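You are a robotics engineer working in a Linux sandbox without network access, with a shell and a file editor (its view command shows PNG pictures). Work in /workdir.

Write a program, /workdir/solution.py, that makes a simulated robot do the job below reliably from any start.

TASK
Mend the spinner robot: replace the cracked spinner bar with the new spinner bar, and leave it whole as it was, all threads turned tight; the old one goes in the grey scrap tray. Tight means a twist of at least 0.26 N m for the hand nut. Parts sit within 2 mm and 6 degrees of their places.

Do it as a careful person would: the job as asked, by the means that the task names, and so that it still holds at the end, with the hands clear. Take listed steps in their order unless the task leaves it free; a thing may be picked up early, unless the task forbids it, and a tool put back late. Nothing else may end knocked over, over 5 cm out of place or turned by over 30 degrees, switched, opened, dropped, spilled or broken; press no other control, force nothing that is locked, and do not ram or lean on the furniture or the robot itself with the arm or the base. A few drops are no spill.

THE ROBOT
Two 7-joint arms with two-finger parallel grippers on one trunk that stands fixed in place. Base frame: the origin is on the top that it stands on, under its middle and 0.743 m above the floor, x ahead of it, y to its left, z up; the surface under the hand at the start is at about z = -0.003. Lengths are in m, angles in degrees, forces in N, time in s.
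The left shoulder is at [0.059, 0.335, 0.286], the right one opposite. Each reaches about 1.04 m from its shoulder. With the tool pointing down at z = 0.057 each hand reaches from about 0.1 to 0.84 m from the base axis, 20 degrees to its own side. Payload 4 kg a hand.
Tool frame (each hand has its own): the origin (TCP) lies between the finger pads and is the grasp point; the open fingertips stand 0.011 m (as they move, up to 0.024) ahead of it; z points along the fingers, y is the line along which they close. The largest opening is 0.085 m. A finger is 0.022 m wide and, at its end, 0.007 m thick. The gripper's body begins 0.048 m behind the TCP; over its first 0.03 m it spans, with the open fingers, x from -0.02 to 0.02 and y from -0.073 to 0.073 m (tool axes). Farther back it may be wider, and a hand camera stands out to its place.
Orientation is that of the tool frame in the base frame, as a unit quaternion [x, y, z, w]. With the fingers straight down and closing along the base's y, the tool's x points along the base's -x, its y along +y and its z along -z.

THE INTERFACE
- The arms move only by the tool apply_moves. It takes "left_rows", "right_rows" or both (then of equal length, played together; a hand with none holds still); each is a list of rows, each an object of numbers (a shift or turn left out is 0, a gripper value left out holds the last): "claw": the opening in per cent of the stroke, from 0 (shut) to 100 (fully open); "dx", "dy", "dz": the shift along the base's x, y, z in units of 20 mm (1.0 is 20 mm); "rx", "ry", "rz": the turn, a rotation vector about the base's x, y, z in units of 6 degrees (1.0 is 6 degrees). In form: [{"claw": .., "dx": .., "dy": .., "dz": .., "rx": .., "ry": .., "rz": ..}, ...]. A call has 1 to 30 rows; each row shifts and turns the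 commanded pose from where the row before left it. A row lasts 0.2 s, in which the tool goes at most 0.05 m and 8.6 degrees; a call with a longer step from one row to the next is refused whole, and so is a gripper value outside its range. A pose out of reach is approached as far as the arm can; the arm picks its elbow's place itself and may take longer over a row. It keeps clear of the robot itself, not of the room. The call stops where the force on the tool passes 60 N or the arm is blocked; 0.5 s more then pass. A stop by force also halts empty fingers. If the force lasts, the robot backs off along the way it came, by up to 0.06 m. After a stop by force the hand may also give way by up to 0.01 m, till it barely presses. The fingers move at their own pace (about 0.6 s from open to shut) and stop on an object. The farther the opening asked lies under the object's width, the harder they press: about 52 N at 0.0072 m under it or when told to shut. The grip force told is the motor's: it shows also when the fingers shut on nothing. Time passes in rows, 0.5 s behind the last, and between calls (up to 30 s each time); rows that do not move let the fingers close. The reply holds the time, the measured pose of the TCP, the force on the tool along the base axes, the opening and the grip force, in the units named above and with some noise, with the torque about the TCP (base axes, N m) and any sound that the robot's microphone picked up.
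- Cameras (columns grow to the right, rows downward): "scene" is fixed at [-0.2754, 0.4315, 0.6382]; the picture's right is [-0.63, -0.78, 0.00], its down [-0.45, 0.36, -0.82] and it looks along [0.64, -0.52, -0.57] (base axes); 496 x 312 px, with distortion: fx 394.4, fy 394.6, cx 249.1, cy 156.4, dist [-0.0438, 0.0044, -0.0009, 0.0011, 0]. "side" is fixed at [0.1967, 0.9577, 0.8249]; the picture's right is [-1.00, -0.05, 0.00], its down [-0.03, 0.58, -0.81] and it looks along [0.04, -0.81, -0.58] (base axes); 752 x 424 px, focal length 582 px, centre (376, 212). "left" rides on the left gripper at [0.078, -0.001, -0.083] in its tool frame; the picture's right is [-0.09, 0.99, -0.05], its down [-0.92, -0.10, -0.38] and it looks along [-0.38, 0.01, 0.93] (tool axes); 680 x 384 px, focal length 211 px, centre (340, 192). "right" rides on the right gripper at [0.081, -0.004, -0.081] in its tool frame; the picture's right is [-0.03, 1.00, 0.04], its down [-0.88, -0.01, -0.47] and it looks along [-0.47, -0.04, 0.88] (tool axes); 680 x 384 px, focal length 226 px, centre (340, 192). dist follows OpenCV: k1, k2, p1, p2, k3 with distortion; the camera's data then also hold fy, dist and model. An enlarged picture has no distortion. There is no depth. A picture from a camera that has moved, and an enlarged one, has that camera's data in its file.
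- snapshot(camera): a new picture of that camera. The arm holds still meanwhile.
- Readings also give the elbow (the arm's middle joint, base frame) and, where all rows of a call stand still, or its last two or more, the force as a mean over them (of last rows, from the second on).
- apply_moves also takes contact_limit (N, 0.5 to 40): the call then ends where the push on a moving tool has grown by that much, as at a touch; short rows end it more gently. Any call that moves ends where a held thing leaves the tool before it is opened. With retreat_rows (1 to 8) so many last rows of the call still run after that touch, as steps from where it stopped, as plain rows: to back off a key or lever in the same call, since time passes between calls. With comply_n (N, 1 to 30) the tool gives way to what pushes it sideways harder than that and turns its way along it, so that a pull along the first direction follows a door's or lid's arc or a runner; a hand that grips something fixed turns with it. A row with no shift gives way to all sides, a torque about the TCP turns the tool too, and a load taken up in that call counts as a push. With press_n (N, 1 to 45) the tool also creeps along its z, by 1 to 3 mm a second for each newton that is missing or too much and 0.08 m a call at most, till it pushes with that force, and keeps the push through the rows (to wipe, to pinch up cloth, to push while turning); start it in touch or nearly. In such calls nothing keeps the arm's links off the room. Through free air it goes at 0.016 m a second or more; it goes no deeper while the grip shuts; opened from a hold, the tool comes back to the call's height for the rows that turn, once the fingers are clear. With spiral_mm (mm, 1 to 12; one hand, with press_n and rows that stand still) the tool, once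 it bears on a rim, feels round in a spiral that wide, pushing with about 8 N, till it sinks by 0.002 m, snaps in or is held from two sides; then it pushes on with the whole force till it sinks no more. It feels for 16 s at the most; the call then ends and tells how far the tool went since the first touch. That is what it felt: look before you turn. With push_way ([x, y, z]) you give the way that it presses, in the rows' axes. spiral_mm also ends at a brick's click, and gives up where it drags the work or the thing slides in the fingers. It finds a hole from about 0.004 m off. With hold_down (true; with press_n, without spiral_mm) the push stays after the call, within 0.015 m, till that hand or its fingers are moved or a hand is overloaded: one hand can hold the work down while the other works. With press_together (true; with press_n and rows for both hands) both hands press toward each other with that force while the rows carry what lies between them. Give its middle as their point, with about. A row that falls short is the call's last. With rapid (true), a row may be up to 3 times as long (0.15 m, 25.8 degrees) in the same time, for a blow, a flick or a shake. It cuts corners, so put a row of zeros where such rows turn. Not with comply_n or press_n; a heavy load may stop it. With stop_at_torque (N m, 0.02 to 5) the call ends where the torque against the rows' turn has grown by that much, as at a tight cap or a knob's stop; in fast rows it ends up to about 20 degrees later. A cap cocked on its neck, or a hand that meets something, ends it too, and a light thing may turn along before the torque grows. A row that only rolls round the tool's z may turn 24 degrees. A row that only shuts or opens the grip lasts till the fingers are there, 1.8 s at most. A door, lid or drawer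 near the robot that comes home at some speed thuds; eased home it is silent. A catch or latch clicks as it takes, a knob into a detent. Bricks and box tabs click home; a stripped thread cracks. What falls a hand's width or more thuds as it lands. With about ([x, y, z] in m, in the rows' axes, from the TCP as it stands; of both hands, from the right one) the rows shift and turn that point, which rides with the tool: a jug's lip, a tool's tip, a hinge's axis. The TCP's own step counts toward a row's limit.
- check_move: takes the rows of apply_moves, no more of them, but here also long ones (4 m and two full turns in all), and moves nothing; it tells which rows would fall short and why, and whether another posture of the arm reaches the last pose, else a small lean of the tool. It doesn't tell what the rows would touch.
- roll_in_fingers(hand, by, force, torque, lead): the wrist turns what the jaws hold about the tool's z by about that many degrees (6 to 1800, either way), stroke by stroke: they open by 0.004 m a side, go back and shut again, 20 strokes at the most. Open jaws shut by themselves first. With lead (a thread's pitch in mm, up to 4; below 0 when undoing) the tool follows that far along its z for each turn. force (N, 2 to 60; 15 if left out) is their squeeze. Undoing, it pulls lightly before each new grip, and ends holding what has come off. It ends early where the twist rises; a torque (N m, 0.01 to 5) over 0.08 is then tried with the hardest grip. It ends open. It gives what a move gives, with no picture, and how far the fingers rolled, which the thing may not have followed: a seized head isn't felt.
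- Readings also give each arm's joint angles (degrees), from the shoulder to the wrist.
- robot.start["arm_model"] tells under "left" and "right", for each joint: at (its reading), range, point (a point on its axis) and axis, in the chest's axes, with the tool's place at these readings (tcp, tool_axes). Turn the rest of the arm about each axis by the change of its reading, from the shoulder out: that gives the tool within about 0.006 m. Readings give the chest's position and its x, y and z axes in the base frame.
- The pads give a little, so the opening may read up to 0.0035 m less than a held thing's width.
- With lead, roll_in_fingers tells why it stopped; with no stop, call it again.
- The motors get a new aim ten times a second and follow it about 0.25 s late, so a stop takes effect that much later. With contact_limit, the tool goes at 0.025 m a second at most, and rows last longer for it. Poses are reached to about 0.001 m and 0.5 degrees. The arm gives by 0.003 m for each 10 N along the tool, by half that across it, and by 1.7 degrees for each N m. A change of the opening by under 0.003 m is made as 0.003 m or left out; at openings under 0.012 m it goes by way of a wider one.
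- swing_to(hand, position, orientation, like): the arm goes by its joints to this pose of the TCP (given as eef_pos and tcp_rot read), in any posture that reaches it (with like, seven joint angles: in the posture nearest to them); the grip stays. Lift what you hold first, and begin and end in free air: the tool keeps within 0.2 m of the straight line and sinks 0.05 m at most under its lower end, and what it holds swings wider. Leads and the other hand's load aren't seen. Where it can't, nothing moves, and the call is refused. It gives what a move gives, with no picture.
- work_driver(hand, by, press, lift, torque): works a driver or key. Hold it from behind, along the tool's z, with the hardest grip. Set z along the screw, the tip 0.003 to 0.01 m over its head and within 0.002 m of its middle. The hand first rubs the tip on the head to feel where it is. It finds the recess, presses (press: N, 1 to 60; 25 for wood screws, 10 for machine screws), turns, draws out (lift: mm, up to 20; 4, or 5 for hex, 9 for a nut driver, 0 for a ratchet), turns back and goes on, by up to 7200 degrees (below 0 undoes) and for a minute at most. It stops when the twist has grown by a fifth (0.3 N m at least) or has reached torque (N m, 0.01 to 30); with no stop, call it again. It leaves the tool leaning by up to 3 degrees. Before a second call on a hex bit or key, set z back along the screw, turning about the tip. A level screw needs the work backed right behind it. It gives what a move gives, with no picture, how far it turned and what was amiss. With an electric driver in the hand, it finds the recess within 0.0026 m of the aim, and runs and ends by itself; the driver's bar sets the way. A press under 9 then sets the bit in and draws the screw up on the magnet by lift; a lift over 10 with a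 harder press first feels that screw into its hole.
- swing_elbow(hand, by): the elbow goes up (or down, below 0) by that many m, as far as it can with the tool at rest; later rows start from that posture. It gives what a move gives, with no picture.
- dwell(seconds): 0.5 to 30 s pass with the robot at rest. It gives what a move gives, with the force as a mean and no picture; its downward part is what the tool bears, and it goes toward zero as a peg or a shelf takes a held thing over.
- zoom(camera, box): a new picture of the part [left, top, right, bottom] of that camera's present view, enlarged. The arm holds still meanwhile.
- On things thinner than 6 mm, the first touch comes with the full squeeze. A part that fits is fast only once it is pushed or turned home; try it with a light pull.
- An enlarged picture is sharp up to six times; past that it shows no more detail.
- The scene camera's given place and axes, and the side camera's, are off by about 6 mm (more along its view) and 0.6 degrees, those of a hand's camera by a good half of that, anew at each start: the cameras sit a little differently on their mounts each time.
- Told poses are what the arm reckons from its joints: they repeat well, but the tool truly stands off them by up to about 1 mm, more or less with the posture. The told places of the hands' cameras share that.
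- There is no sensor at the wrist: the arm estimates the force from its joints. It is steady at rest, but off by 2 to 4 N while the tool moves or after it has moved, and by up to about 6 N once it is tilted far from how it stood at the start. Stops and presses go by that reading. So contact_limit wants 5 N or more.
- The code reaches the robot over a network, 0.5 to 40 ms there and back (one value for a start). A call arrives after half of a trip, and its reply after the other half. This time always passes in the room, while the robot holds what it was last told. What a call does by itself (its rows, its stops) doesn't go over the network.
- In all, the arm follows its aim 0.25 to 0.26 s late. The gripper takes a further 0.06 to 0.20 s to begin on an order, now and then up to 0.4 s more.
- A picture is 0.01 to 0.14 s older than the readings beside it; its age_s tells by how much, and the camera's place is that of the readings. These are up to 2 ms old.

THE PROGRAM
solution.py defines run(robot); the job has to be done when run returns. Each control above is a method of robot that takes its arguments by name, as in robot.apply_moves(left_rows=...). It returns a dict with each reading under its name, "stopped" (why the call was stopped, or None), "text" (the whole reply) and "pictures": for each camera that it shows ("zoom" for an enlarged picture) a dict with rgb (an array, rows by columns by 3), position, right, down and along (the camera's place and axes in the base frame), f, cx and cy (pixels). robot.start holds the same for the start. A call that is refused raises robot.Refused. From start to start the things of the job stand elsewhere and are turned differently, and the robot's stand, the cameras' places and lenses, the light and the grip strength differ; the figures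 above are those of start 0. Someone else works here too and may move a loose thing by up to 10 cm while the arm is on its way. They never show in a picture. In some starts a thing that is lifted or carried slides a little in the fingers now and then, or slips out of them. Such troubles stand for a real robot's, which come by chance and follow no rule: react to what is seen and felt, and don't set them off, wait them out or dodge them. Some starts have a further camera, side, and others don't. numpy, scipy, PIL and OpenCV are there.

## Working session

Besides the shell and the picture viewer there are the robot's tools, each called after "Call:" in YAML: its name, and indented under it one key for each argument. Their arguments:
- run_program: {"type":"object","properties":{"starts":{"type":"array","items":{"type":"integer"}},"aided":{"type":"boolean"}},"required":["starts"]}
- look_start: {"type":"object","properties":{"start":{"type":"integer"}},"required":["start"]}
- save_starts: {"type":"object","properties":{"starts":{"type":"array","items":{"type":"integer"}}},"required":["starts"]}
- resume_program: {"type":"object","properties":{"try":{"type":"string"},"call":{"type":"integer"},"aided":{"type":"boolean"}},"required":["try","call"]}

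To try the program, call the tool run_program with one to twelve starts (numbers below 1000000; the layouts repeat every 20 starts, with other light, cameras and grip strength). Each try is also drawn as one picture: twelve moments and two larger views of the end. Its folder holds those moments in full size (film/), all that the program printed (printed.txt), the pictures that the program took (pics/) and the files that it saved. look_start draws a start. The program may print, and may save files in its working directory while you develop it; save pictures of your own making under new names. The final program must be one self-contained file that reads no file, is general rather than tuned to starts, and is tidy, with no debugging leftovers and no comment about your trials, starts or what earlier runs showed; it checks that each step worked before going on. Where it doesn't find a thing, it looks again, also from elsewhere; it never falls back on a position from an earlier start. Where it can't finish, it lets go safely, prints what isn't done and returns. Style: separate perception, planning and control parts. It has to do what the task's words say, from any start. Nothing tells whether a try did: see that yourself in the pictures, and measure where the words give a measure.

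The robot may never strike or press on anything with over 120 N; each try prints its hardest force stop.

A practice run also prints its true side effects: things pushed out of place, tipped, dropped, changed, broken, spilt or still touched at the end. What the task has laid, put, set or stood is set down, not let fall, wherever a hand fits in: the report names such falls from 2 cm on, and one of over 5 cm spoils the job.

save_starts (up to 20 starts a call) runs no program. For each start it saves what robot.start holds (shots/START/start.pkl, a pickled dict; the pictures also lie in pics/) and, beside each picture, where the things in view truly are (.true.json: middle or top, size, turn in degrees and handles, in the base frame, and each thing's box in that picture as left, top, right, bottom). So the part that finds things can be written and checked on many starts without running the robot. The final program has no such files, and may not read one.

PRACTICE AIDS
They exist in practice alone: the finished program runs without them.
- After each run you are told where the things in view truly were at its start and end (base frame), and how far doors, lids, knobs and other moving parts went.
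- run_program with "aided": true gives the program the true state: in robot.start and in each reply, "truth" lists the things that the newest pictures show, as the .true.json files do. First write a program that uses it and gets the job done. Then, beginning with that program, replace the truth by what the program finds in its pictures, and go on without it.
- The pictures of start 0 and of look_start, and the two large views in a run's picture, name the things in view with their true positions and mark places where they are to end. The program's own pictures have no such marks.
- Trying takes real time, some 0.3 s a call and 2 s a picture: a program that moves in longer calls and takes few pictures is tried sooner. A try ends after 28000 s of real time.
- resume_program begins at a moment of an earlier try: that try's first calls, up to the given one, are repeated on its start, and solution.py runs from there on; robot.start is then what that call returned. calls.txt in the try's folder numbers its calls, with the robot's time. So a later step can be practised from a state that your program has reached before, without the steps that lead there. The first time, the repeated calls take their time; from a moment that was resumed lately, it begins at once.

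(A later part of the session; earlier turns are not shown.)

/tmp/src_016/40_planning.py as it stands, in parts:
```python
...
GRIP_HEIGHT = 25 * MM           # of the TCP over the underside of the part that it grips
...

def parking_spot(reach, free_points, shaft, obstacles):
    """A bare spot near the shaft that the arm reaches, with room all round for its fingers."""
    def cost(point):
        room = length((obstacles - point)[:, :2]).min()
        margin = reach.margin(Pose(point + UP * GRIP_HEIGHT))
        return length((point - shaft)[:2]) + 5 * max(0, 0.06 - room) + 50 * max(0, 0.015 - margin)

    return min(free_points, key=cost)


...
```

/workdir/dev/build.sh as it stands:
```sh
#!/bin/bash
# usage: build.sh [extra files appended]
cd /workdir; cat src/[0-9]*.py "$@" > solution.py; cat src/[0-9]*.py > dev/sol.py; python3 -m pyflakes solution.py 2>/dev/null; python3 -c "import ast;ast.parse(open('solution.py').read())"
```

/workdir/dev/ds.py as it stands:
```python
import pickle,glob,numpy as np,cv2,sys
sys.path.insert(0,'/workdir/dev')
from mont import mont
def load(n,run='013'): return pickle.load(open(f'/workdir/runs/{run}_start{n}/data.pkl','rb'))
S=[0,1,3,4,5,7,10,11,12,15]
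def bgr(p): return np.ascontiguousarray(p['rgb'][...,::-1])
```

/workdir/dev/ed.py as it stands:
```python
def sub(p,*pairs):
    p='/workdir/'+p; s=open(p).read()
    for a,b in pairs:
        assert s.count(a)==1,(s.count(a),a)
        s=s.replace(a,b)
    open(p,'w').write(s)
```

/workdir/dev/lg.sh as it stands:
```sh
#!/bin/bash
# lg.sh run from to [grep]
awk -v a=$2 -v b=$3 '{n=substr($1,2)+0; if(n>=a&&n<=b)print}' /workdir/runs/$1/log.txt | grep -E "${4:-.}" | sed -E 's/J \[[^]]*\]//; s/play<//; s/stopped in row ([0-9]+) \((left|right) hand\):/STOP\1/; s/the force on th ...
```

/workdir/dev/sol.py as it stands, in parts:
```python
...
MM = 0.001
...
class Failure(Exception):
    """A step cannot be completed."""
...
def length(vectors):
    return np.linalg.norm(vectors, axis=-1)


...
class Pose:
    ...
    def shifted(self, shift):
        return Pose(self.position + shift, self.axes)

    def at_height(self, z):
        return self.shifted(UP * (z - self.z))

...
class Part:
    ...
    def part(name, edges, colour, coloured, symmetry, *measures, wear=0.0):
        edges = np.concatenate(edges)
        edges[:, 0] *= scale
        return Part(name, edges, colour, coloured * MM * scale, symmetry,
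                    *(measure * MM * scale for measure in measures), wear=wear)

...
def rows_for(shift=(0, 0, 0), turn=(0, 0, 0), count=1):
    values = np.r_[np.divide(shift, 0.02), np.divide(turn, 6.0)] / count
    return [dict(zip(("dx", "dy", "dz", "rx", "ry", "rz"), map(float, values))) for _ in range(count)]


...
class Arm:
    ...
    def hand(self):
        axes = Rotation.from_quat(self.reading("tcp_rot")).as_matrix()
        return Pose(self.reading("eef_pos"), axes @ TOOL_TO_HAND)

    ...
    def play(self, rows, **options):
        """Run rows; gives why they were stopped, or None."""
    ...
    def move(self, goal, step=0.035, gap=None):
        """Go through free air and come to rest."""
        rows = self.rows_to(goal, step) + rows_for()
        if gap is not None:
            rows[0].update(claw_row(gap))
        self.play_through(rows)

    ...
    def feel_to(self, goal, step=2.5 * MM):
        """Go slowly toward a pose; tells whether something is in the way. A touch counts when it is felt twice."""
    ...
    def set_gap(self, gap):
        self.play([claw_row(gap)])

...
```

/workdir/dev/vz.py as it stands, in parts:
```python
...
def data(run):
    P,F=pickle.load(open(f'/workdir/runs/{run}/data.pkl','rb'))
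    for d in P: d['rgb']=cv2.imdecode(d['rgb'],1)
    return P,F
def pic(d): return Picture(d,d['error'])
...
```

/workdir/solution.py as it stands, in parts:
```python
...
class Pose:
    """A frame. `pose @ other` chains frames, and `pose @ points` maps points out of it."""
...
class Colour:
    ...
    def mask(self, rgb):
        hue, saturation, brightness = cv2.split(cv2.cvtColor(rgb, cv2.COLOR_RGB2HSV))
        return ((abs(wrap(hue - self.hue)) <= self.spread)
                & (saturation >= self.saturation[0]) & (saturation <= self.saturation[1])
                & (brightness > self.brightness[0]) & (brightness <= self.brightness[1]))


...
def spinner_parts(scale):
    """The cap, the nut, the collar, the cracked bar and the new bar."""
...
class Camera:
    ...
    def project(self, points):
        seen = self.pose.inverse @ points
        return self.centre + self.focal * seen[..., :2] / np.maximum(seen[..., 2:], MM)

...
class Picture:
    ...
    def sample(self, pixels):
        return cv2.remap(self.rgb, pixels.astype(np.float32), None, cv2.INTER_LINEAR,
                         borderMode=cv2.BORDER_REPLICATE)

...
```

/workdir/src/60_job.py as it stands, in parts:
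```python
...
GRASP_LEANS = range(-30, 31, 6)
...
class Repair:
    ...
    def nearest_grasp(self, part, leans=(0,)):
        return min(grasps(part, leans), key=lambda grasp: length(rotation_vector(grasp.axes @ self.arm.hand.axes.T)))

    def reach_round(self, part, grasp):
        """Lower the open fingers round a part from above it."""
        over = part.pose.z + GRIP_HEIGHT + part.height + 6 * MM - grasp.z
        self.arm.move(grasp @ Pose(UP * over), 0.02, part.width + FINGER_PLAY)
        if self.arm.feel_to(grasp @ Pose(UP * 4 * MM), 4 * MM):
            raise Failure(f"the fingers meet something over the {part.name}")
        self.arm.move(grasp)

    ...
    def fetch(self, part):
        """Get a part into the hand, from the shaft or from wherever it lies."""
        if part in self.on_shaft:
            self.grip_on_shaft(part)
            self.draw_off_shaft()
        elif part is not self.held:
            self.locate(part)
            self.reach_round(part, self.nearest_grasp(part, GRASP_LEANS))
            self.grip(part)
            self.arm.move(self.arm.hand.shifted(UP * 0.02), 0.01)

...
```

Call:
run_program:
  starts: [0,2,3,5,7,8]
  aided: true

```text
start 0: the program ran to its end; ended at 450 s after 287 calls; force stops 0; side effects: none; picture: runs/033_start0/film.png
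truly, at the start (base frame, m): spinner robot middle [0.357, 0.003, 0.055], turned -48.0 degrees; new spinner bar middle [0.223, 0.175, 0.011], turned -124.0 degrees; clamp collar middle [0.361, 0.006, 0.073], turned -48.0 degrees; hand nut middle [0.361, 0.006, 0.086], turned -48.0 degrees; shaft cap middle [0.361, 0.006, 0.104], turned -48.0 degrees; cracked spinner bar middle [0.361, 0.006, 0.063], turned -48.0 degrees; grey scrap tray top [0.362, -0.211, 0.009], turned 73.0 degrees; scrap tray middle [0.362, -0.211, 0.018], turned 73.0 degrees; spinner robot leaflet middle [0.614, -0.001, 0.129], turned -88.0 degrees; spinner work board middle [0.345, -0.017, 0.001], turned -95.0 degrees; grease tin middle [0.637, -0.481, 0.014], turned -69.0 degrees
truly, at the end (base frame, m): 
DROP ('cap', 10, -45)
Trying to pull off the cap: dropped.

start 2: the program ran to its end; ended at 514 s after 322 calls; force stops 0; side effects: none; picture: runs/033_start2/film.png
truly, at the start (base frame, m): spinner robot middle [0.35, 0.022, 0.052], turned -94.0 degrees; new spinner bar middle [0.248, 0.187, 0.011], turned -89.0 degrees; clamp collar middle [0.355, 0.021, 0.07], turned -94.0 degrees; hand nut middle [0.355, 0.021, 0.082], turned -94.0 degrees; shaft cap middle [0.355, 0.021, 0.1], turned -94.0 degrees; cracked spinner bar middle [0.355, 0.021, 0.06], turned -94.0 degrees; grey scrap tray top [0.323, -0.166, 0.008], turned 84.0 degrees; spinner robot leaflet middle [0.572, -0.026, 0.127], turned -91.0 degrees; scrap tray middle [0.323, -0.166, 0.017], turned 84.0 degrees; spinner work board middle [0.3, 0.028, -0.001], turned -98.0 degrees
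truly, at the end (base frame, m): spinner robot middle [0.351, 0.022, 0.052], turned -94.0 degrees; new spinner bar middle [0.249, 0.187, 0.011], turned -89.0 degrees; clamp collar middle [0.22, -0.064, 0.009], turned 180.0 degrees; hand nut middle [0.221, 0.019, 0.011], turned -180.0 degrees; shaft cap middle [0.378, 0.152, 0.012], turned 30.0 degrees; cracked spinner bar middle [0.324, -0.161, 0.015], turned -96.0 degrees; grey scrap tray top [0.323, -0.166, 0.008], turned 84.0 degrees; spinner work board middle [0.3, 0.028, -0.001], turned -98.0 degrees; spinner robot leaflet middle [0.572, -0.026, 0.127], turned -91.0 degrees; scrap tray middle [0.323, -0.166, 0.017], turned 84.0 degrees; battery charger middle [0.54, -0.63, 0.013], turned -112.0 degrees; grease tin middle [0.606, -0.45, 0.011], turned -50.0 degrees
DROP ('nut', -10, -45)
Trying to undo the hand nut: dropped.

start 3: the program ran to its end; ended at 475 s after 300 calls; force stops 0; side effects: none; picture: runs/033_start3/film.png
truly, at the start (base frame, m): spinner robot middle [0.308, -0.055, 0.058], turned -69.0 degrees; new spinner bar middle [0.291, 0.209, 0.016], turned -3.0 degrees; clamp collar middle [0.313, -0.053, 0.077], turned -69.0 degrees; hand nut middle [0.313, -0.053, 0.09], turned -69.0 degrees; shaft cap middle [0.313, -0.053, 0.109], turned -69.0 degrees; cracked spinner bar middle [0.313, -0.053, 0.067], turned -69.0 degrees; grey scrap tray top [0.368, -0.281, 0.012], turned -96.0 degrees; scrap tray middle [0.368, -0.281, 0.022], turned -96.0 degrees; spinner robot leaflet middle [0.585, -0.099, 0.132], turned -93.0 degrees; grease tin middle [0.57, -0.551, 0.018], turned -131.0 degrees; spinner work board middle [0.311, -0.062, 0.004], turned -92.0 degrees
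truly, at the end (base frame, m): spinner robot middle [0.308, -0.056, 0.058], turned -69.0 degrees; new spinner bar middle [0.291, 0.209, 0.016], turned -3.0 degrees; clamp collar middle [0.214, -0.163, 0.014], turned -97.0 degrees; hand nut middle [0.287, 0.078, 0.016], turned 179.0 degrees; shaft cap middle [0.406, 0.016, 0.017], turned -61.0 degrees; cracked spinner bar middle [0.369, -0.279, 0.02], turned -97.0 degrees; grey scrap tray top [0.368, -0.281, 0.012], turned -96.0 degrees; spinner robot leaflet middle [0.585, -0.099, 0.132], turned -93.0 degrees; spinner work board middle [0.311, -0.062, 0.004], turned -92.0 degrees; scrap tray middle [0.368, -0.281, 0.022], turned -96.0 degrees; battery charger middle [0.496, -0.735, 0.017], turned -96.0 degrees; grease tin middle [0.57, -0.551, 0.018], turned -131.0 degrees
DROP ('collar', 15, -42)
Trying to lift off the collar: dropped.

start 5: the program ran to its end; ended at 456 s after 286 calls; force stops 0; side effects: none; picture: runs/033_start5/film.png
truly, at the start (base frame, m): spinner robot middle [0.264, 0.0, 0.054], turned -78.0 degrees; new spinner bar middle [0.183, 0.199, 0.012], turned 58.0 degrees; clamp collar middle [0.269, 0.001, 0.072], turned -78.0 degrees; hand nut middle [0.269, 0.001, 0.085], turned -78.0 degrees; shaft cap middle [0.269, 0.001, 0.103], turned -78.0 degrees; cracked spinner bar middle [0.269, 0.001, 0.062], turned -78.0 degrees; grey scrap tray top [0.353, -0.214, 0.008], turned 101.0 degrees; scrap tray middle [0.353, -0.214, 0.017], turned 101.0 degrees; spinner robot leaflet middle [0.578, 0.006, 0.128], turned -91.0 degrees; grease tin middle [0.648, -0.453, 0.014], turned -30.0 degrees; spinner work board middle [0.303, -0.009, 0.0], turned -88.0 degrees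; insulating tape roll middle [0.604, 0.478, 0.005], turned -117.0 degrees
truly, at the end (base frame, m): spinner robot middle [0.261, 0.002, 0.054], turned -78.0 degrees; new spinner bar middle [0.18, 0.203, 0.012], turned 58.0 degrees; clamp collar middle [0.23, -0.146, 0.01], turned -91.0 degrees; hand nut middle [0.351, 0.118, 0.012], turned 120.0 degrees; shaft cap middle [0.376, 0.046, 0.013], turned 120.0 degrees; cracked spinner bar middle [0.353, -0.208, 0.016], turned -79.0 degrees; grey scrap tray top [0.351, -0.21, 0.008], turned 101.0 degrees; spinner work board middle [0.3, -0.005, 0.0], turned -87.0 degrees; spinner robot leaflet middle [0.578, 0.006, 0.128], turned -91.0 degrees; scrap tray middle [0.351, -0.21, 0.017], turned 101.0 degrees; battery charger middle [0.627, -0.597, 0.013], turned -109.0 degrees; grease tin middle [0.648, -0.453, 0.014], turned -30.0 degrees
DROP ('collar', -30, 38)
Trying to lift off the collar: dropped.

start 7: the program ran to its end; ended at 532 s after 353 calls; force stops 0; side effects: none; picture: runs/033_start7/film.png
truly, at the start (base frame, m): spinner robot middle [0.355, 0.142, 0.057], turned -92.0 degrees; new spinner bar middle [0.364, 0.377, 0.015], turned 178.0 degrees; clamp collar middle [0.36, 0.141, 0.075], turned -92.0 degrees; hand nut middle [0.36, 0.141, 0.088], turned -92.0 degrees; shaft cap middle [0.36, 0.141, 0.106], turned -92.0 degrees; cracked spinner bar middle [0.36, 0.141, 0.065], turned -92.0 degrees; grey scrap tray top [0.352, -0.11, 0.012], turned 83.0 degrees; spinner robot leaflet middle [0.6, 0.025, 0.131], turned -89.0 degrees; scrap tray middle [0.352, -0.11, 0.021], turned 83.0 degrees; spinner work board middle [0.32, 0.114, 0.003], turned -97.0 degrees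; insulating tape roll middle [0.673, 0.486, 0.008], turned -43.0 degrees
truly, at the end (base frame, m): spinner robot middle [0.281, 0.142, 0.057], turned -89.0 degrees; new spinner bar middle [0.289, 0.375, 0.015], turned 178.0 degrees; hand nut middle [0.149, 0.064, 0.015], turned -119.0 degrees; shaft cap middle [0.32, 0.271, 0.016], turned -29.0 degrees; cracked spinner bar middle [0.247, 0.142, 0.054], turned -90.0 degrees; grey scrap tray top [0.283, -0.111, 0.012], turned 85.0 degrees; spinner work board middle [0.242, 0.112, 0.003], turned -96.0 degrees; spinner robot leaflet middle [0.6, 0.025, 0.131], turned -89.0 degrees; scrap tray middle [0.283, -0.111, 0.021], turned 85.0 degrees; masking tape roll middle [0.599, 0.628, 0.01], turned -132.0 degrees; insulating tape roll middle [0.673, 0.486, 0.008], turned -43.0 degrees
DROP ('cracked bar', 0, -42)
Trying to put the cracked bar in the scrap tray: dropped.
Trying to put the cracked bar in the scrap tray: the fingers meet something over the cracked bar.
Trying to put the cracked bar in the scrap tray: the fingers meet something over the cracked bar.
Trying to put the cracked bar in the scrap tray: the fingers meet something over the cracked bar.
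Trying to put the cracked bar in the scrap tray: the fingers meet something over the cracked bar.
Trying to put the cracked bar in the scrap tray: the right camera does not make out the spinner robot.
Not done: put the cracked bar in the scrap tray; stop; put the collar back; put the hand nut back; turn the hand nut tight; see that the hand nut is down; push the cap home.

start 8: the program ran to its end; ended at 510 s after 333 calls; force stops 0; side effects: none; picture: runs/033_start8/film.png
truly, at the start (base frame, m): spinner robot middle [0.368, 0.029, 0.055], turned -89.0 degrees; new spinner bar middle [0.355, 0.206, 0.013], turned -126.0 degrees; clamp collar middle [0.373, 0.029, 0.073], turned -89.0 degrees; hand nut middle [0.373, 0.029, 0.086], turned -89.0 degrees; shaft cap middle [0.373, 0.029, 0.105], turned -89.0 degrees; cracked spinner bar middle [0.373, 0.029, 0.064], turned -89.0 degrees; grey scrap tray top [0.383, -0.176, 0.009], turned 79.0 degrees; spinner robot leaflet middle [0.61, -0.086, 0.129], turned -92.0 degrees; scrap tray middle [0.383, -0.176, 0.018], turned 79.0 degrees; spinner work board middle [0.346, 0.015, 0.001], turned -88.0 degrees; grease tin middle [0.653, -0.485, 0.014], turned -92.0 degrees; insulating tape roll middle [0.651, 0.43, 0.028], turned -118.0 degrees
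truly, at the end (base frame, m): spinner robot middle [0.37, 0.03, 0.055], turned -89.0 degrees; new spinner bar middle [0.355, 0.207, 0.013], turned -126.0 degrees; clamp collar middle [0.264, -0.032, 0.011], turned -180.0 degrees; hand nut middle [0.276, -0.093, 0.013], turned 59.0 degrees; shaft cap middle [0.419, 0.159, 0.014], turned 0.0 degrees; cracked spinner bar middle [0.331, 0.025, 0.052], turned -89.0 degrees; grey scrap tray top [0.383, -0.175, 0.009], turned 79.0 degrees; spinner work board middle [0.346, 0.016, 0.001], turned -88.0 degrees; scrap tray middle [0.383, -0.175, 0.018], turned 79.0 degrees; spinner robot leaflet middle [0.61, -0.086, 0.129], turned -92.0 degrees; grease tin middle [0.653, -0.485, 0.014], turned -92.0 degrees
DROP ('cracked bar', 5, -52)
Trying to put the cracked bar in the scrap tray: dropped.
Trying to put the cracked bar in the scrap tray: the fingers meet something over the cracked bar.
Trying to put the cracked bar in the scrap tray: the fingers meet something over the cracked bar.
Trying to put the cracked bar in the scrap tray: the fingers meet something over the cracked bar.
Trying to put the cracked bar in the scrap tray: the fingers meet something over the cracked bar.
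Trying to put the cracked bar in the scrap tray: the fingers meet something over the cracked bar.
Not done: put the cracked bar in the scrap tray; stop; put the collar back; put the hand nut back; turn the hand nut tight; see that the hand nut is down; push the cap home.
```

```bash
cd /workdir; dev/build.sh; W=160 dev/lg.sh 033_start7 240 355 | grep -v 'move<travel' | cut -c1-150 | tail -85
```

```text
[241 t381] fit measure<locate<fetch<scrap_old_bar cracked bar [315.3 161.2 8.2] y89.7 l[-1.6 0.4] sup 0.34
[245 t389] fit measure<locate<fetch<scrap_old_bar cracked bar [316.7 144.6 45.9] y-90.3 l[ 0.7 -0.6] sup 0.77
[246 t390] l play_through<move<measure [316.3 144.6 172.3] y-91.0 l[ 0.2 -0.3] F [1.4, 2.7, 0.2] Tz -0.06 gap 0.0852 
[247 t391] l play_through<move<measure [316.9 145. 133. ] y-91.0 l[ 0.2 -0.3] F [1.6, 2.4, -0.4] Tz 0.08 gap 0.0852 
[248 t391] fit measure<locate<fetch<scrap_old_bar cracked bar [316.7 144.3 47.2] y-90.4 l[-0.1 -0.4] sup 0.78
[249 t392] l play_through<move<reach_round [315.9 144.4 89. ] y-90.3 l[-0.5 -0.2] F [2.7, 2.3, -0.7] Tz -0.02 gap 0.0473 
[250 t394] l feel_to<reach_round<fetch [315.8 143.9 85.8] y-89.8 l[-0.1 -0.7] F [1.3, 2.6, -1.3] Tz -0.02 gap 0.0473 STOP3 touch
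[251 t395] l feel_to<reach_round<fetch [316.1 143.9 85.9] y-89.8 l[-0.1 -0.7] F [1.2, 2.3, -1.5] Tz -0.03 gap 0.0473 STOP3 touch
[251 t395] EXC scrap_old_bar Failure('the fingers meet something over the cracked bar')
[252 t396] l recover<attempt [316. 143.9 85.9] y-90.3 l[-0.1 -0.7] F [0.9, 2.7, -1.8] Tz 0.03 gap 0.0473 
[253 t397] l set_gap<recover<attempt [315. 144.4 85.9] y-90.4 l[-0.1 -0.6] F [-2.0, 2.3, -1.0] Tz -0.01 gap 0.0628 
[254 t399] l recover<attempt [316. 144.5 172.4] y-90.3 l[-0.2 -0.8] F [-1.0, 1.5, -0.6] Tz 0.09 gap 0.0631 
[256 t400] fit measure<locate<fetch<scrap_old_bar cracked bar [323.4 143.5 44.4] y-89.8 l[-1.3 -0.4] sup 0.73
[257 t402] l play_through<move<measure [323.6 142.9 172.7] y-90.3 l[ 0.2 -0.3] F [-0.2, -0.1, -0.1] Tz 0.06 gap 0.0852 
[258 t403] l play_through<move<measure [323.6 143.2 132.1] y-90.3 l[ 0.2 -0.3] F [1.6, 2.0, 0.9] Tz 0.1 gap 0.0852 
[259 t403] fit measure<locate<fetch<scrap_old_bar cracked bar [323.9 143.9 46.2] y-89.9 l[ 0.4 -0.7] sup 0.54
[260 t404] l play_through<move<reach_round [324.1 142.8 90.7] y-89.8 l[ 0.2 -1. ] F [0.6, 0.6, 5.3] Tz -0.09 gap 0.0532 
[261 t405] l feel_to<reach_round<fetch [324.6 143.2 80.7] y-89.8 l[ 0.1 -0.7] F [1.7, 1.0, 3.6] Tz 0.04 gap 0.052 STOP4 touch
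[262 t407] l feel_to<reach_round<fetch [323.3 143.8 80.2] y-89.9 l[ 0.4 -0.6] F [0.7, 1.9, 4.3] Tz 0.07 gap 0.054 STOP4 touch
[263 t408] l feel_to<reach_round<fetch [323.5 143.9 80.4] y-89.8 l[ 0.7 -0.9] F [0.0, 1.4, 3.8] Tz 0.02 gap 0.054 STOP4 touch
[263 t408] EXC scrap_old_bar Failure('the fingers meet something over the cracked bar')
[264 t409] l recover<attempt [323.6 143.9 80.4] y-89.8 l[ 0.7 -0.9] F [0.1, 1.4, 3.8] Tz 0.02 gap 0.054 
[265 t411] l set_gap<recover<attempt [323.5 144. 79.9] y-89.8 l[ 0.8 -0.8] F [0.4, 1.4, -0.6] Tz 0.06 gap 0.0712 
[266 t413] l recover<attempt [323.2 143.8 173.3] y-89.8 l[ 0.7 -1.1] F [-0.5, 1.6, -2.2] Tz -0.06 gap 0.0701 
[273 t424] fit measure<locate<fetch<scrap_old_bar cracked bar [287.8 138.3 6.4] y-91.8 l[-1.4 -0. ] sup 0.21
[276 t426] fit measure<locate<fetch<scrap_old_bar cracked bar [283.2 135.8 6.9] y-88.6 l[-1.3 0.8] sup 0.32
[281 t436] fit measure<locate<fetch<scrap_old_bar cracked bar [286.5 160.2 8.3] y94.0 l[-1. 1.1] sup 0.23
[283 t439] fit measure<locate<fetch<scrap_old_bar cracked bar [312.9 98.4 6. ] y3.6 l[-0.2 0.8] sup 0.19
[288 t449] fit measure<locate<fetch<scrap_old_bar cracked bar [286.5 138.4 10.3] y88.0 l[-3.7 -0.3] sup 0.21
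[290 t450] fit measure<locate<fetch<scrap_old_bar cracked bar [288.9 122. 9.1] y90.0 l[-0.4 -0.1] sup 0.27
[294 t458] fit measure<locate<fetch<scrap_old_bar cracked bar [281.7 136.5 8.3] y91.9 l[-1.7 -0.5] sup 0.35
[296 t460] fit measure<locate<fetch<scrap_old_bar cracked bar [281.9 136.5 7.7] y-88.4 l[-0.1 0.5] sup 0.35
[301 t469] fit measure<locate<fetch<scrap_old_bar cracked bar [282.7 159.2 11.3] y93.3 l[0.4 0.1] sup 0.20
[304 t471] fit measure<locate<fetch<scrap_old_bar cracked bar [281.2 138.9 7. ] y-83.4 l[-0.1 0. ] sup 0.16
[308 t479] fit measure<locate<fetch<scrap_old_bar cracked bar [285. 143.2 45.7] y-88.8 l[1. 1.1] sup 0.76
[309 t480] l play_through<move<measure [284.2 143.2 172.6] y-83.4 l[0. 0.] F [0.3, 3.3, -1.4] Tz -0.03 gap 0.0852 
[310 t481] l play_through<move<measure [284.5 143.6 132.4] y-83.4 l[-0. 0.2] F [0.7, 0.5, -0.8] Tz 0.09 gap 0.0852 
[311 t481] fit measure<locate<fetch<scrap_old_bar cracked bar [285.5 143. 47. ] y-89.3 l[-0.1 -0.1] sup 0.73
[312 t483] l play_through<move<reach_round [284.8 142.9 89.9] y-89.2 l[-0.2 -0.4] F [-2.9, 2.8, 1.3] Tz 0.02 gap 0.0468 
[313 t484] l feel_to<reach_round<fetch [285.7 143.2 88.6] y-89.4 l[ 0. -0.3] F [-1.0, 1.8, 1.6] Tz 0.04 gap 0.0468 STOP3 touch
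[314 t485] l feel_to<reach_round<fetch [285.2 143.1 88.5] y-89.4 l[ 0. -0.3] F [-1.0, 0.9, 1.0] Tz -0.06 gap 0.0468 STOP3 touch
[314 t485] EXC scrap_old_bar Failure('the fingers meet something over the cracked bar')
[315 t486] l recover<attempt [285.2 143.1 88.6] y-89.4 l[ 0. -0.3] F [-1.0, 1.2, 1.1] Tz -0.05 gap 0.0468 
[316 t487] l set_gap<recover<attempt [285.5 143.2 88.4] y-89.4 l[ 0. -0.2] F [-1.3, 1.4, -1.1] Tz -0.03 gap 0.0624 
[317 t489] l recover<attempt [285.4 142.7 172.5] y-89.4 l[-0.1 -0.2] F [1.7, 1.8, -0.4] Tz -0.15 gap 0.0628 
[319 t490] fit measure<locate<fetch<scrap_old_bar cracked bar [285.3 142.9 44.6] y-89.3 l[-1.3 0.2] sup 0.72
[320 t492] l play_through<move<measure [285.2 142.5 172.8] y-89.4 l[ 0.1 -0.2] F [0.3, 1.7, -1.1] Tz -0.03 gap 0.0852 
[321 t493] l play_through<move<measure [285.2 143.1 131.8] y-89.2 l[ 0. -0.3] F [0.8, 0.3, -0.4] Tz 0.02 gap 0.0852 
[322 t493] fit measure<locate<fetch<scrap_old_bar cracked bar [285.6 142.9 46.9] y-89.6 l[ 0. -0.2] sup 0.77
[323 t495] l play_through<move<reach_round [286.3 142.7 90.6] y-89.6 l[-0.1 -0.2] F [3.4, 2.5, 3.0] Tz -0.05 gap 0.0532 
[324 t496] l feel_to<reach_round<fetch [285.4 142.8 80.1] y-89.7 l[-0.1 -0.2] F [0.4, 1.4, 3.6] Tz -0.01 gap 0.0544 STOP4 touch
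[325 t497] l feel_to<reach_round<fetch [285.5 142.6 80.1] y-89.7 l[ 0. -0.2] F [0.4, 1.0, 2.9] Tz 0.13 gap 0.054 STOP3 touch
[325 t497] EXC scrap_old_bar Failure('the fingers meet something over the cracked bar')
[326 t499] l recover<attempt [285.5 142.6 80.1] y-89.7 l[ 0.1 -0.2] F [0.4, 1.1, 2.9] Tz 0.12 gap 0.054 
[327 t500] l set_gap<recover<attempt [285.4 142.7 79.7] y-89.7 l[ 0.1 -0.1] F [-0.4, 0.7, -0.7] Tz 0.11 gap 0.0725 
[328 t502] l recover<attempt [284.4 143.1 172.5] y-89.7 l[ 0. -0.2] F [0.1, 1.6, -1.2] Tz -0.07 gap 0.0701 
[337 t518] r play_through<move<calibrate_camera [392.7 64.8 207.7] y43.1 l[-0.1 -0. ] F [1.8, 1.3, -2.5] Tz -0.08 gap 0.0852 
[339 t519] r play_through<move<calibrate_camera [384.9 92.9 157.1] y73.1 l[10.9 17.1] F [1.7, 0.6, -2.4] Tz 0.09 gap 0.0852 
[341 t521] r play_through<move<calibrate_camera [377.6 64.8 173.6] y103.4 l[-0.4 -0.3] F [0.4, 1.4, -1.4] Tz -0.04 gap 0.0852 
[343 t523] r play_through<move<calibrate_camera [343.3 143.5 169. ] y133.0 l[-10.7 -16.8] F [1.9, 2.1, -1.0] Tz -0.21 gap 0.0852 
[345 t524] r play_through<move<calibrate_camera [364.3 57.4 208.6] y163.4 l[0.5 0.2] F [2.3, 1.6, -3.0] Tz 0.07 gap 0.0852 
[347 t526] r play_through<move<calibrate_camera [369. 146.4 156.6] y-162.1 l[-0.2 -0.3] F [2.3, 3.4, -1.1] Tz 0.09 gap 0.0852 
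[348 t526] cal False [0. 0. 0. 0. 0. 0.] [359.2 142.9 47.5] y-90.7 l[0. 0.] 1.0
[348 t526] EXC scrap_old_bar Failure('the right camera does not make out the spinner robot')
[349 t528] r recover<attempt [369.1 146.1 156.8] y-162.1 l[-0.2 -0.3] F [2.1, 3.3, -1.1] Tz 0.1 gap 0.0852 
[350 t528] r set_gap<recover<attempt [369.1 146.1 156.8] y-162.1 l[-0.2 -0.3] F [2.1, 3.4, -1.2] Tz 0.08 gap 0.0852 
[351 t529] r recover<attempt [368.7 145.8 173.1] y-162.1 l[-0.2 -0.3] F [1.5, 1.7, -2.5] Tz -0.05 gap 0.0852 
[352 t530] l play_through<move<retire [359.7 440.1 320.1] y0.0 l[0.2 0.1] F [-0.8, -0.4, -0.1] Tz -0.13 gap 0.0852 
[353 t532] r play_through<move<retire [369.1 145.7 260.5] y-162.1 l[-0.2 -0.3] F [1.8, 1.8, -2.2] Tz -0.11 gap 0.0852 
```

View /workdir/runs/033_start7/film.png

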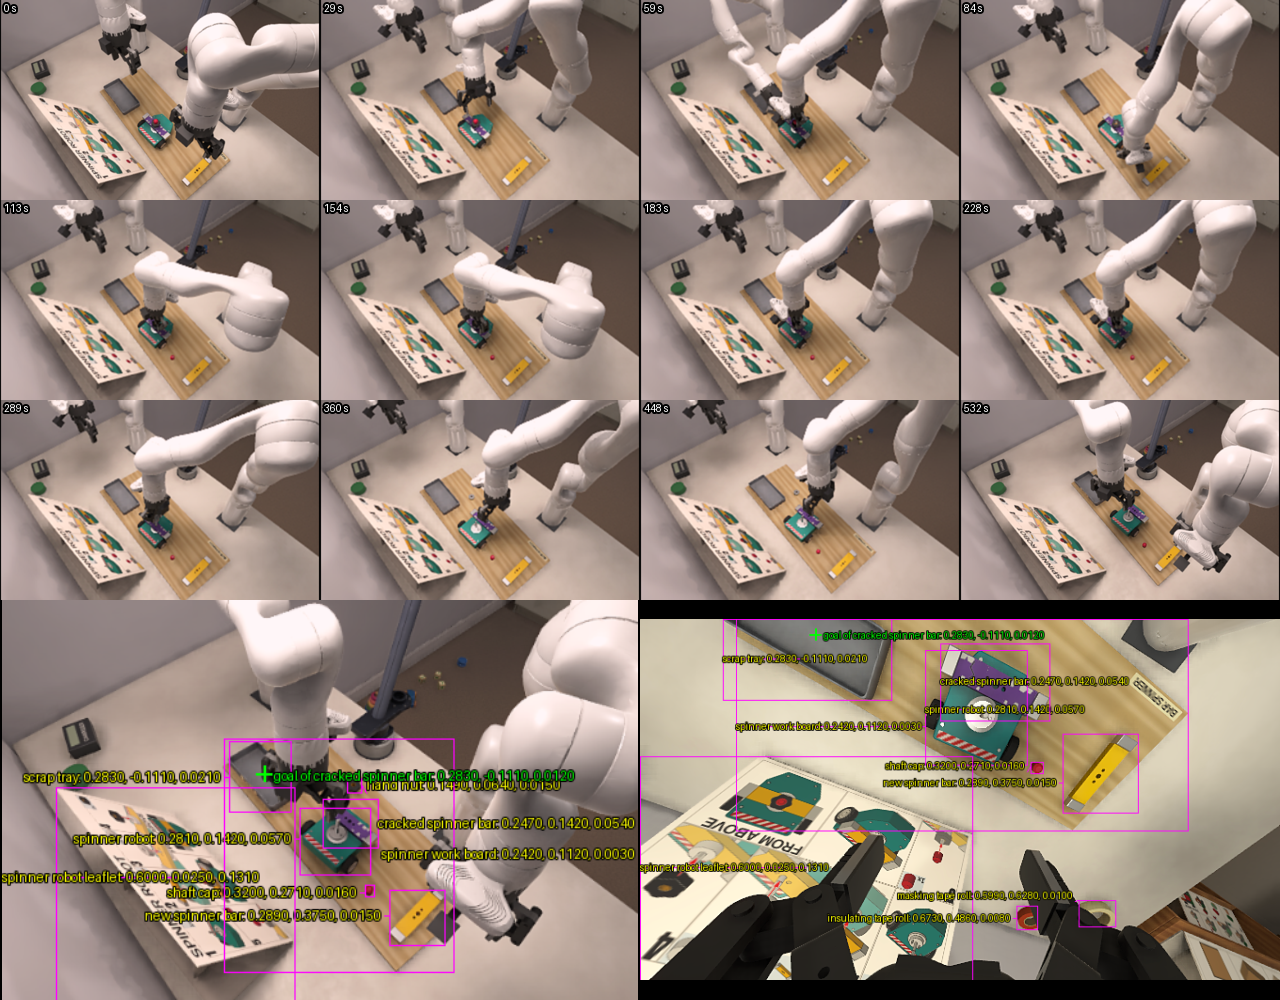

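```bash
cd /workdir; python3 - <<'E'
import sys; sys.path.insert(0,'dev')
from ed import sub
sub('src/40_planning.py',('''def parking_spot(''','''def end_grasp(bar, grasp, shaft):
    """A grasp of a bar's middle, moved toward the end that is farther from the shaft."""
    ends = [grasp.shifted(side * (bar.radius - 0.034) * bar.pose.axes[:, 0]) for side in (1, -1)]
    return max(ends, key=lambda hand: length(hand.position - shaft))


def parking_spot('''))
sub('src/60_job.py',('''            self.reach_round(part, self.nearest_grasp(part, GRASP_LEANS))
''','''            grasp = self.nearest_grasp(part, GRASP_LEANS)
            on_deck = part.pose.z > self.chassis.z - 0.015
            if on_deck and part in (self.old_bar, self.new_bar):
                grasp = end_grasp(part, grasp, self.chassis.position)
                self.arm.move(grasp.at_height(self.arm.hand.z))
            self.reach_round(part, grasp)
'''))
E
cat > dev/x8.py <<'E'


class _Stop(Exception): pass
_KEYS={0: 0.185, 2: 0.222, 3: 0.071, 5: 0.214, 7: 0.349, 8: 0.197}
_PLAN={2:('new bar',-5,-42),3:('new bar',10,-42),5:('cracked bar',-15,-40),7:('cracked bar',3,-42),8:('cracked bar',-5,-52)}
_run2=run
def run(robot):
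    k=min(_KEYS,key=lambda k:abs(_KEYS[k]-robot.start['left_eef_pos'][1])); name,x,y=_PLAN[k]; todo=[1]
    m=Repair.measure_held
    def measure_held(s):
        m(s)
        if s.held.name==name and todo:
            todo.pop(); a=s.arm; print('DROP',_PLAN[k]); s.on_shaft.discard(s.held)
            h=a.hand.shifted(s.chassis.axes@(x*MM,y*MM,0))
            a.move(h); a.feel_to(h.at_height(s.chassis.z+GRIP_HEIGHT+0.012))
            a.set_gap(a.gap+0.005); a.play(rows_for(count=6)); a.move(a.hand.at_height(s.safe_z)); a.set_gap(0); raise Failure('dropped')
    def fit_collar(s):
        """stop"""
        raise _Stop
    Repair.measure_held,Repair.fit_collar=measure_held,fit_collar
    with suppress(_Stop): _run2(robot)
E
dev/build.sh dev/hook.py dev/x8.py
```

```text
(no output)
```

Call:
run_program:
  starts: [2,3,5,7,8]
  aided: true

```text
start 2: the program ran to its end; ended at 538 s after 341 calls; force stops 0; side effects: none; picture: runs/034_start2/film.png
truly, at the start (base frame, m): spinner robot middle [0.35, 0.022, 0.052], turned -94.0 degrees; new spinner bar middle [0.248, 0.187, 0.011], turned -89.0 degrees; clamp collar middle [0.355, 0.021, 0.07], turned -94.0 degrees; hand nut middle [0.355, 0.021, 0.082], turned -94.0 degrees; shaft cap middle [0.355, 0.021, 0.1], turned -94.0 degrees; cracked spinner bar middle [0.355, 0.021, 0.06], turned -94.0 degrees; grey scrap tray top [0.323, -0.166, 0.008], turned 84.0 degrees; spinner robot leaflet middle [0.572, -0.026, 0.127], turned -91.0 degrees; scrap tray middle [0.323, -0.166, 0.017], turned 84.0 degrees; spinner work board middle [0.3, 0.028, -0.001], turned -98.0 degrees
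truly, at the end (base frame, m): spinner robot middle [0.35, 0.022, 0.052], turned -94.0 degrees; new spinner bar middle [0.355, 0.022, 0.06], turned -94.0 degrees; clamp collar middle [0.22, -0.064, 0.009], turned -177.0 degrees; hand nut middle [0.22, 0.019, 0.011], turned 0.0 degrees; shaft cap middle [0.378, 0.151, 0.012], turned 30.0 degrees; cracked spinner bar middle [0.324, -0.16, 0.015], turned -96.0 degrees; grey scrap tray top [0.323, -0.166, 0.008], turned 84.0 degrees; spinner work board middle [0.3, 0.028, -0.001], turned -98.0 degrees; spinner robot leaflet middle [0.572, -0.026, 0.127], turned -91.0 degrees; scrap tray middle [0.323, -0.166, 0.017], turned 84.0 degrees; grease tin middle [0.606, -0.45, 0.011], turned -50.0 degrees; battery charger middle [0.54, -0.63, 0.013], turned -112.0 degrees
DROP ('new bar', -5, -42)
Trying to fit the new bar: dropped.

start 3: the program ran to its end; ended at 518 s after 331 calls; force stops 0; side effects: none; picture: runs/034_start3/film.png
truly, at the start (base frame, m): spinner robot middle [0.308, -0.055, 0.058], turned -69.0 degrees; new spinner bar middle [0.291, 0.209, 0.016], turned -3.0 degrees; clamp collar middle [0.313, -0.053, 0.077], turned -69.0 degrees; hand nut middle [0.313, -0.053, 0.09], turned -69.0 degrees; shaft cap middle [0.313, -0.053, 0.109], turned -69.0 degrees; cracked spinner bar middle [0.313, -0.053, 0.067], turned -69.0 degrees; grey scrap tray top [0.368, -0.281, 0.012], turned -96.0 degrees; scrap tray middle [0.368, -0.281, 0.022], turned -96.0 degrees; spinner robot leaflet middle [0.585, -0.099, 0.132], turned -93.0 degrees; grease tin middle [0.57, -0.551, 0.018], turned -131.0 degrees; spinner work board middle [0.311, -0.062, 0.004], turned -92.0 degrees
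truly, at the end (base frame, m): spinner robot middle [0.309, -0.056, 0.058], turned -69.0 degrees; new spinner bar middle [0.314, -0.054, 0.067], turned -69.0 degrees; clamp collar middle [0.335, 0.089, 0.014], turned -66.0 degrees; hand nut middle [0.25, 0.065, 0.016], turned 179.0 degrees; shaft cap middle [0.407, 0.016, 0.017], turned 119.0 degrees; cracked spinner bar middle [0.37, -0.281, 0.02], turned -96.0 degrees; grey scrap tray top [0.368, -0.281, 0.012], turned -96.0 degrees; spinner work board middle [0.311, -0.062, 0.004], turned -92.0 degrees; scrap tray middle [0.368, -0.281, 0.022], turned -96.0 degrees; spinner robot leaflet middle [0.585, -0.099, 0.132], turned -93.0 degrees; battery charger middle [0.496, -0.735, 0.017], turned -96.0 degrees; grease tin middle [0.57, -0.551, 0.018], turned -131.0 degrees
DROP ('new bar', 10, -42)
Trying to fit the new bar: dropped.

start 5: the program ran to its end; ended at 518 s after 331 calls; force stops 0; side effects: none; picture: runs/034_start5/film.png
truly, at the start (base frame, m): spinner robot middle [0.264, 0.0, 0.054], turned -78.0 degrees; new spinner bar middle [0.183, 0.199, 0.012], turned 58.0 degrees; clamp collar middle [0.269, 0.001, 0.072], turned -78.0 degrees; hand nut middle [0.269, 0.001, 0.085], turned -78.0 degrees; shaft cap middle [0.269, 0.001, 0.103], turned -78.0 degrees; cracked spinner bar middle [0.269, 0.001, 0.062], turned -78.0 degrees; grey scrap tray top [0.353, -0.214, 0.008], turned 101.0 degrees; scrap tray middle [0.353, -0.214, 0.017], turned 101.0 degrees; spinner robot leaflet middle [0.578, 0.006, 0.128], turned -91.0 degrees; grease tin middle [0.648, -0.453, 0.014], turned -30.0 degrees; spinner work board middle [0.303, -0.009, 0.0], turned -88.0 degrees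; insulating tape roll middle [0.604, 0.478, 0.005], turned -117.0 degrees
truly, at the end (base frame, m): spinner robot middle [0.263, 0.003, 0.054], turned -78.0 degrees; new spinner bar middle [0.268, 0.003, 0.062], turned 102.0 degrees; clamp collar middle [0.304, 0.142, 0.01], turned -60.0 degrees; hand nut middle [0.387, -0.025, 0.012], turned -119.0 degrees; shaft cap middle [0.374, 0.047, 0.013], turned 119.0 degrees; cracked spinner bar middle [0.352, -0.208, 0.016], turned -79.0 degrees; grey scrap tray top [0.351, -0.21, 0.008], turned 101.0 degrees; spinner work board middle [0.3, -0.005, 0.0], turned -87.0 degrees; scrap tray middle [0.351, -0.21, 0.017], turned 101.0 degrees; spinner robot leaflet middle [0.578, 0.006, 0.128], turned -91.0 degrees; insulating tape roll middle [0.604, 0.478, 0.005], turned -117.0 degrees; masking tape roll middle [0.579, 0.639, 0.007], turned -54.0 degrees
DROP ('cracked bar', -15, -40)
Trying to put the cracked bar in the scrap tray: dropped.

start 7: the program ran to its end; ended at 465 s after 298 calls; force stops 0; side effects: none; picture: runs/034_start7/film.png
truly, at the start (base frame, m): spinner robot middle [0.355, 0.142, 0.057], turned -92.0 degrees; new spinner bar middle [0.364, 0.377, 0.015], turned 178.0 degrees; clamp collar middle [0.36, 0.141, 0.075], turned -92.0 degrees; hand nut middle [0.36, 0.141, 0.088], turned -92.0 degrees; shaft cap middle [0.36, 0.141, 0.106], turned -92.0 degrees; cracked spinner bar middle [0.36, 0.141, 0.065], turned -92.0 degrees; grey scrap tray top [0.352, -0.11, 0.012], turned 83.0 degrees; spinner robot leaflet middle [0.6, 0.025, 0.131], turned -89.0 degrees; scrap tray middle [0.352, -0.11, 0.021], turned 83.0 degrees; spinner work board middle [0.32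, 0.114, 0.003], turned -97.0 degrees; insulating tape roll middle [0.673, 0.486, 0.008], turned -43.0 degrees
truly, at the end (base frame, m): spinner robot middle [0.358, 0.142, 0.057], turned -91.0 degrees; new spinner bar middle [0.362, 0.142, 0.065], turned 89.0 degrees; clamp collar middle [0.25, -0.017, 0.013], turned 179.0 degrees; hand nut middle [0.226, 0.066, 0.015], turned -119.0 degrees; shaft cap middle [0.395, 0.272, 0.016], turned -30.0 degrees; cracked spinner bar middle [0.354, -0.108, 0.019], turned -97.0 degrees; grey scrap tray top [0.353, -0.11, 0.012], turned 83.0 degrees; spinner work board middle [0.321, 0.114, 0.003], turned -97.0 degrees; spinner robot leaflet middle [0.6, 0.025, 0.131], turned -89.0 degrees; scrap tray middle [0.353, -0.11, 0.021], turned 83.0 degrees; battery charger middle [0.549, -0.561, 0.017], turned -105.0 degrees; grease tin middle [0.619, -0.442, 0.016], turned -77.0 degrees
DROP ('cracked bar', 3, -42)
Trying to put the cracked bar in the scrap tray: dropped.

start 8: the program ran to its end; ended at 604 s after 401 calls; force stops 0; side effects: none; picture: runs/034_start8/film.png
truly, at the start (base frame, m): spinner robot middle [0.368, 0.029, 0.055], turned -89.0 degrees; new spinner bar middle [0.355, 0.206, 0.013], turned -126.0 degrees; clamp collar middle [0.373, 0.029, 0.073], turned -89.0 degrees; hand nut middle [0.373, 0.029, 0.086], turned -89.0 degrees; shaft cap middle [0.373, 0.029, 0.105], turned -89.0 degrees; cracked spinner bar middle [0.373, 0.029, 0.064], turned -89.0 degrees; grey scrap tray top [0.383, -0.176, 0.009], turned 79.0 degrees; spinner robot leaflet middle [0.61, -0.086, 0.129], turned -92.0 degrees; scrap tray middle [0.383, -0.176, 0.018], turned 79.0 degrees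; spinner work board middle [0.346, 0.015, 0.001], turned -88.0 degrees; grease tin middle [0.653, -0.485, 0.014], turned -92.0 degrees; insulating tape roll middle [0.651, 0.43, 0.028], turned -118.0 degrees
truly, at the end (base frame, m): spinner robot middle [0.369, 0.031, 0.055], turned -89.0 degrees; new spinner bar middle [0.385, -0.171, 0.017], turned -101.0 degrees; clamp collar middle [0.264, -0.033, 0.011], turned 180.0 degrees; hand nut middle [0.277, -0.092, 0.013], turned 59.0 degrees; shaft cap middle [0.42, 0.159, 0.014], turned 0.0 degrees; cracked spinner bar middle [0.323, 0.035, 0.052], turned -88.0 degrees; grey scrap tray top [0.384, -0.175, 0.009], turned 79.0 degrees; spinner work board middle [0.347, 0.017, 0.001], turned -88.0 degrees; spinner robot leaflet middle [0.61, -0.086, 0.129], turned -92.0 degrees; scrap tray middle [0.384, -0.175, 0.018], turned 79.0 degrees; insulating tape roll middle [0.651, 0.43, 0.028], turned -118.0 degrees; masking tape roll middle [0.622, 0.535, 0.008], turned -51.0 degrees
DROP ('cracked bar', -5, -52)
Trying to put the cracked bar in the scrap tray: dropped.
Trying to fit the new bar: the right camera does not make out the spinner robot.
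Trying to fit the new bar: the right camera does not make out the spinner robot.
Trying to fit the new bar: the right camera does not make out the spinner robot.
Trying to fit the new bar: the right camera does not make out the spinner robot.
Trying to fit the new bar: the right camera does not make out the spinner robot.
Trying to fit the new bar: the right camera does not make out the spinner robot.
Not done: fit the new bar; stop; put the hand nut back; turn the hand nut tight; see that the hand nut is down; push the cap home.
```

```bash
cd /workdir; dev/build.sh
W=150 dev/lg.sh 034_start8 240 330 'fit measure<|EXC|grip<|done' | head -20
cat > dev/colour.py <<'E'
import sys,glob; sys.path.insert(0,'/workdir/dev')
from vz import *
from multiprocessing import Pool
def one(r):
    run=r.split('/')[-2]; P,F=data(run); out=[]
    for f in F:
        if f['who'].startswith('measure<') and f['support']>=0.5:
            d=P[f['pics'][-1]]; p=pic(d); part=[q for q in spinner_parts(d['scale']) if q.name==f['part']][0]
            rgb=p.sample(p.camera.project(Pose(*f['pose'])@part.coloured)[None])
            out.append((f['part'],len(f['pics']),float(part.colour.mask(rgb).mean()),run,d['n'],f['support'],np.median(cv2.cvtColor(rgb,cv2.COLOR_RGB2HSV)[0],axis=0)))
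    return out
runs=[r for r in sorted(glob.glob('/workdir/runs/0[23]*/data.pkl')) if r.split('/')[-2]>='023']
with Pool(4) as pool: A=sum(pool.map(one,runs),[])
for name in ('cap','nut','collar','new bar','cracked bar'):
    for k in (1,2):
        B=sorted((a for a in A if a[:2]==(name,k)),key=lambda a:a[2])
        print(name,'view',k,len(B),[(round(b[2],2),b[3],b[4]) for b in B[:5]])
    H=np.array([a[6] for a in A if a[0]==name and a[2]>0.25]); print('    hsv min',H.min(0),'max',H.max(0))
E
python3 dev/colour.py
```

```text
[243 t395] fit measure<locate<fetch<scrap_old_bar cracked bar [323.4 28.7 4.9] y-87.3 l[ 2.6 -0. ] sup 0.41
[245 t397] fit measure<locate<fetch<scrap_old_bar cracked bar [354.7 207. 4.6] y53.7 l[-1.7 1.9] sup 0.96
[248 t400] fit measure<locate<fetch<scrap_old_bar cracked bar [355. 207.1 4.7] y53.7 l[-0.8 0.4] sup 0.89
[252 t405] l grip<fetch<scrap_old_bar [355.6 206.8 30.2] y-126.0 l[-0.9 0. ] F [-0.5, -1.1, 0.6] Tz -0.15 gap 0.0311 
[267 t431] done scrap_old_bar
[269 t439] fit measure<locate<fetch<fit_new_bar new bar [370.1 220.9 6. ] y86.5 l[0.4 0. ] sup 0.06
[273 t450] fit measure<locate<fetch<fit_new_bar new bar [451.1 61.9 9.2] y-88.4 l[-1.9 -0.7] sup 0.36
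[275 t452] fit measure<locate<fetch<fit_new_bar new bar [373. 255.1 5.8] y86.7 l[-2.1 -0.4] sup 0.11
[279 t461] fit measure<locate<fetch<fit_new_bar new bar [443.9 277.3 5.8] y-88.1 l[-1.2 -0.3] sup 0.31
[281 t462] fit measure<locate<fetch<fit_new_bar new bar [444. 276. 6.1] y-87.9 l[ 1.8 -0.5] sup 0.29
[285 t472] fit measure<locate<fetch<fit_new_bar new bar [452. 37.9 11.2] y-87.8 l[-1.1 -0.6] sup 0.32
[287 t473] fit measure<locate<fetch<fit_new_bar new bar [450.9 70.1 9.1] y-88.3 l[-1.4 -0.7] sup 0.35
[291 t482] fit measure<locate<fetch<fit_new_bar new bar [351.5 274.5 3.9] y89.2 l[-0.6 -0.4] sup 0.10
[306 t497] EXC fit_new_bar Failure('the right camera does not make out the spinner robot')
[324 t518] EXC fit_new_bar Failure('the right camera does not make out the spinner robot')
cap view 1 82 [(0.0, '024_start288', 463), (0.0, '030_start288', 499), (0.0, '033_start0', 80), (1.0, '023_start17', 421), (1.0, '023_start17', 454)]
cap view 2 79 [(1.0, '023_start17', 424), (1.0, '023_start17', 457), (1.0, '023_start18', 475), (1.0, '023_start18', 508), (1.0, '023_start19', 454)]
    hsv min [0.33 0.47 0.4 ] max [359.69   0.91   1.25]
nut view 1 81 [(0.75, '024_start120', 462), (0.83, '024_start288', 308), (0.83, '030_start183', 305), (0.92, '023_start8', 309), (0.92, '025_start7', 342)]
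nut view 2 81 [(1.0, '023_start17', 293), (1.0, '023_start17', 418), (1.0, '023_start18', 327), (1.0, '023_start18', 469), (1.0, '023_start19', 317)]
    hsv min [7.17 0.02 0.19] max [349.74   0.22   0.48]
collar view 1 94 [(1.0, '023_start17', 261), (1.0, '023_start17', 284), (1.0, '023_start18', 295), (1.0, '023_start18', 318), (1.0, '023_start19', 285)]
collar view 2 93 [(1.0, '023_start17', 264), (1.0, '023_start17', 287), (1.0, '023_start18', 298), (1.0, '023_start18', 321), (1.0, '023_start19', 288)]
    hsv min [4.23 0.   0.7 ] max [358.39   0.2    1.51]
new bar view 1 100 [(0.75, '024_start288', 273), (0.78, '030_start288', 277), (0.81, '024_start288', 250), (0.84, '034_start7', 295), (0.94, '023_start17', 255)]
new bar view 2 100 [(0.97, '025_start7', 292), (0.97, '034_start7', 298), (1.0, '023_start17', 235), (1.0, '023_start17', 258), (1.0, '023_start18', 268)]
    hsv min [32.42  0.51  0.64] max [55.28  0.93  1.22]
cracked bar view 1 31 [(0.0, '034_start8', 245), (0.88, '025_start5', 232), (0.88, '025_start7', 236), (0.88, '032_start13', 240), (0.88, '032_start6', 246)]
cracked bar view 2 22 [(0.0, '034_start8', 248), (0.88, '025_start5', 235), (0.88, '030_start454', 228), (0.88, '032_start6', 249), (0.88, '033_start8', 281)]
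    hsv min [272.92   0.34   0.34] max [293.19   0.52   0.72]
```

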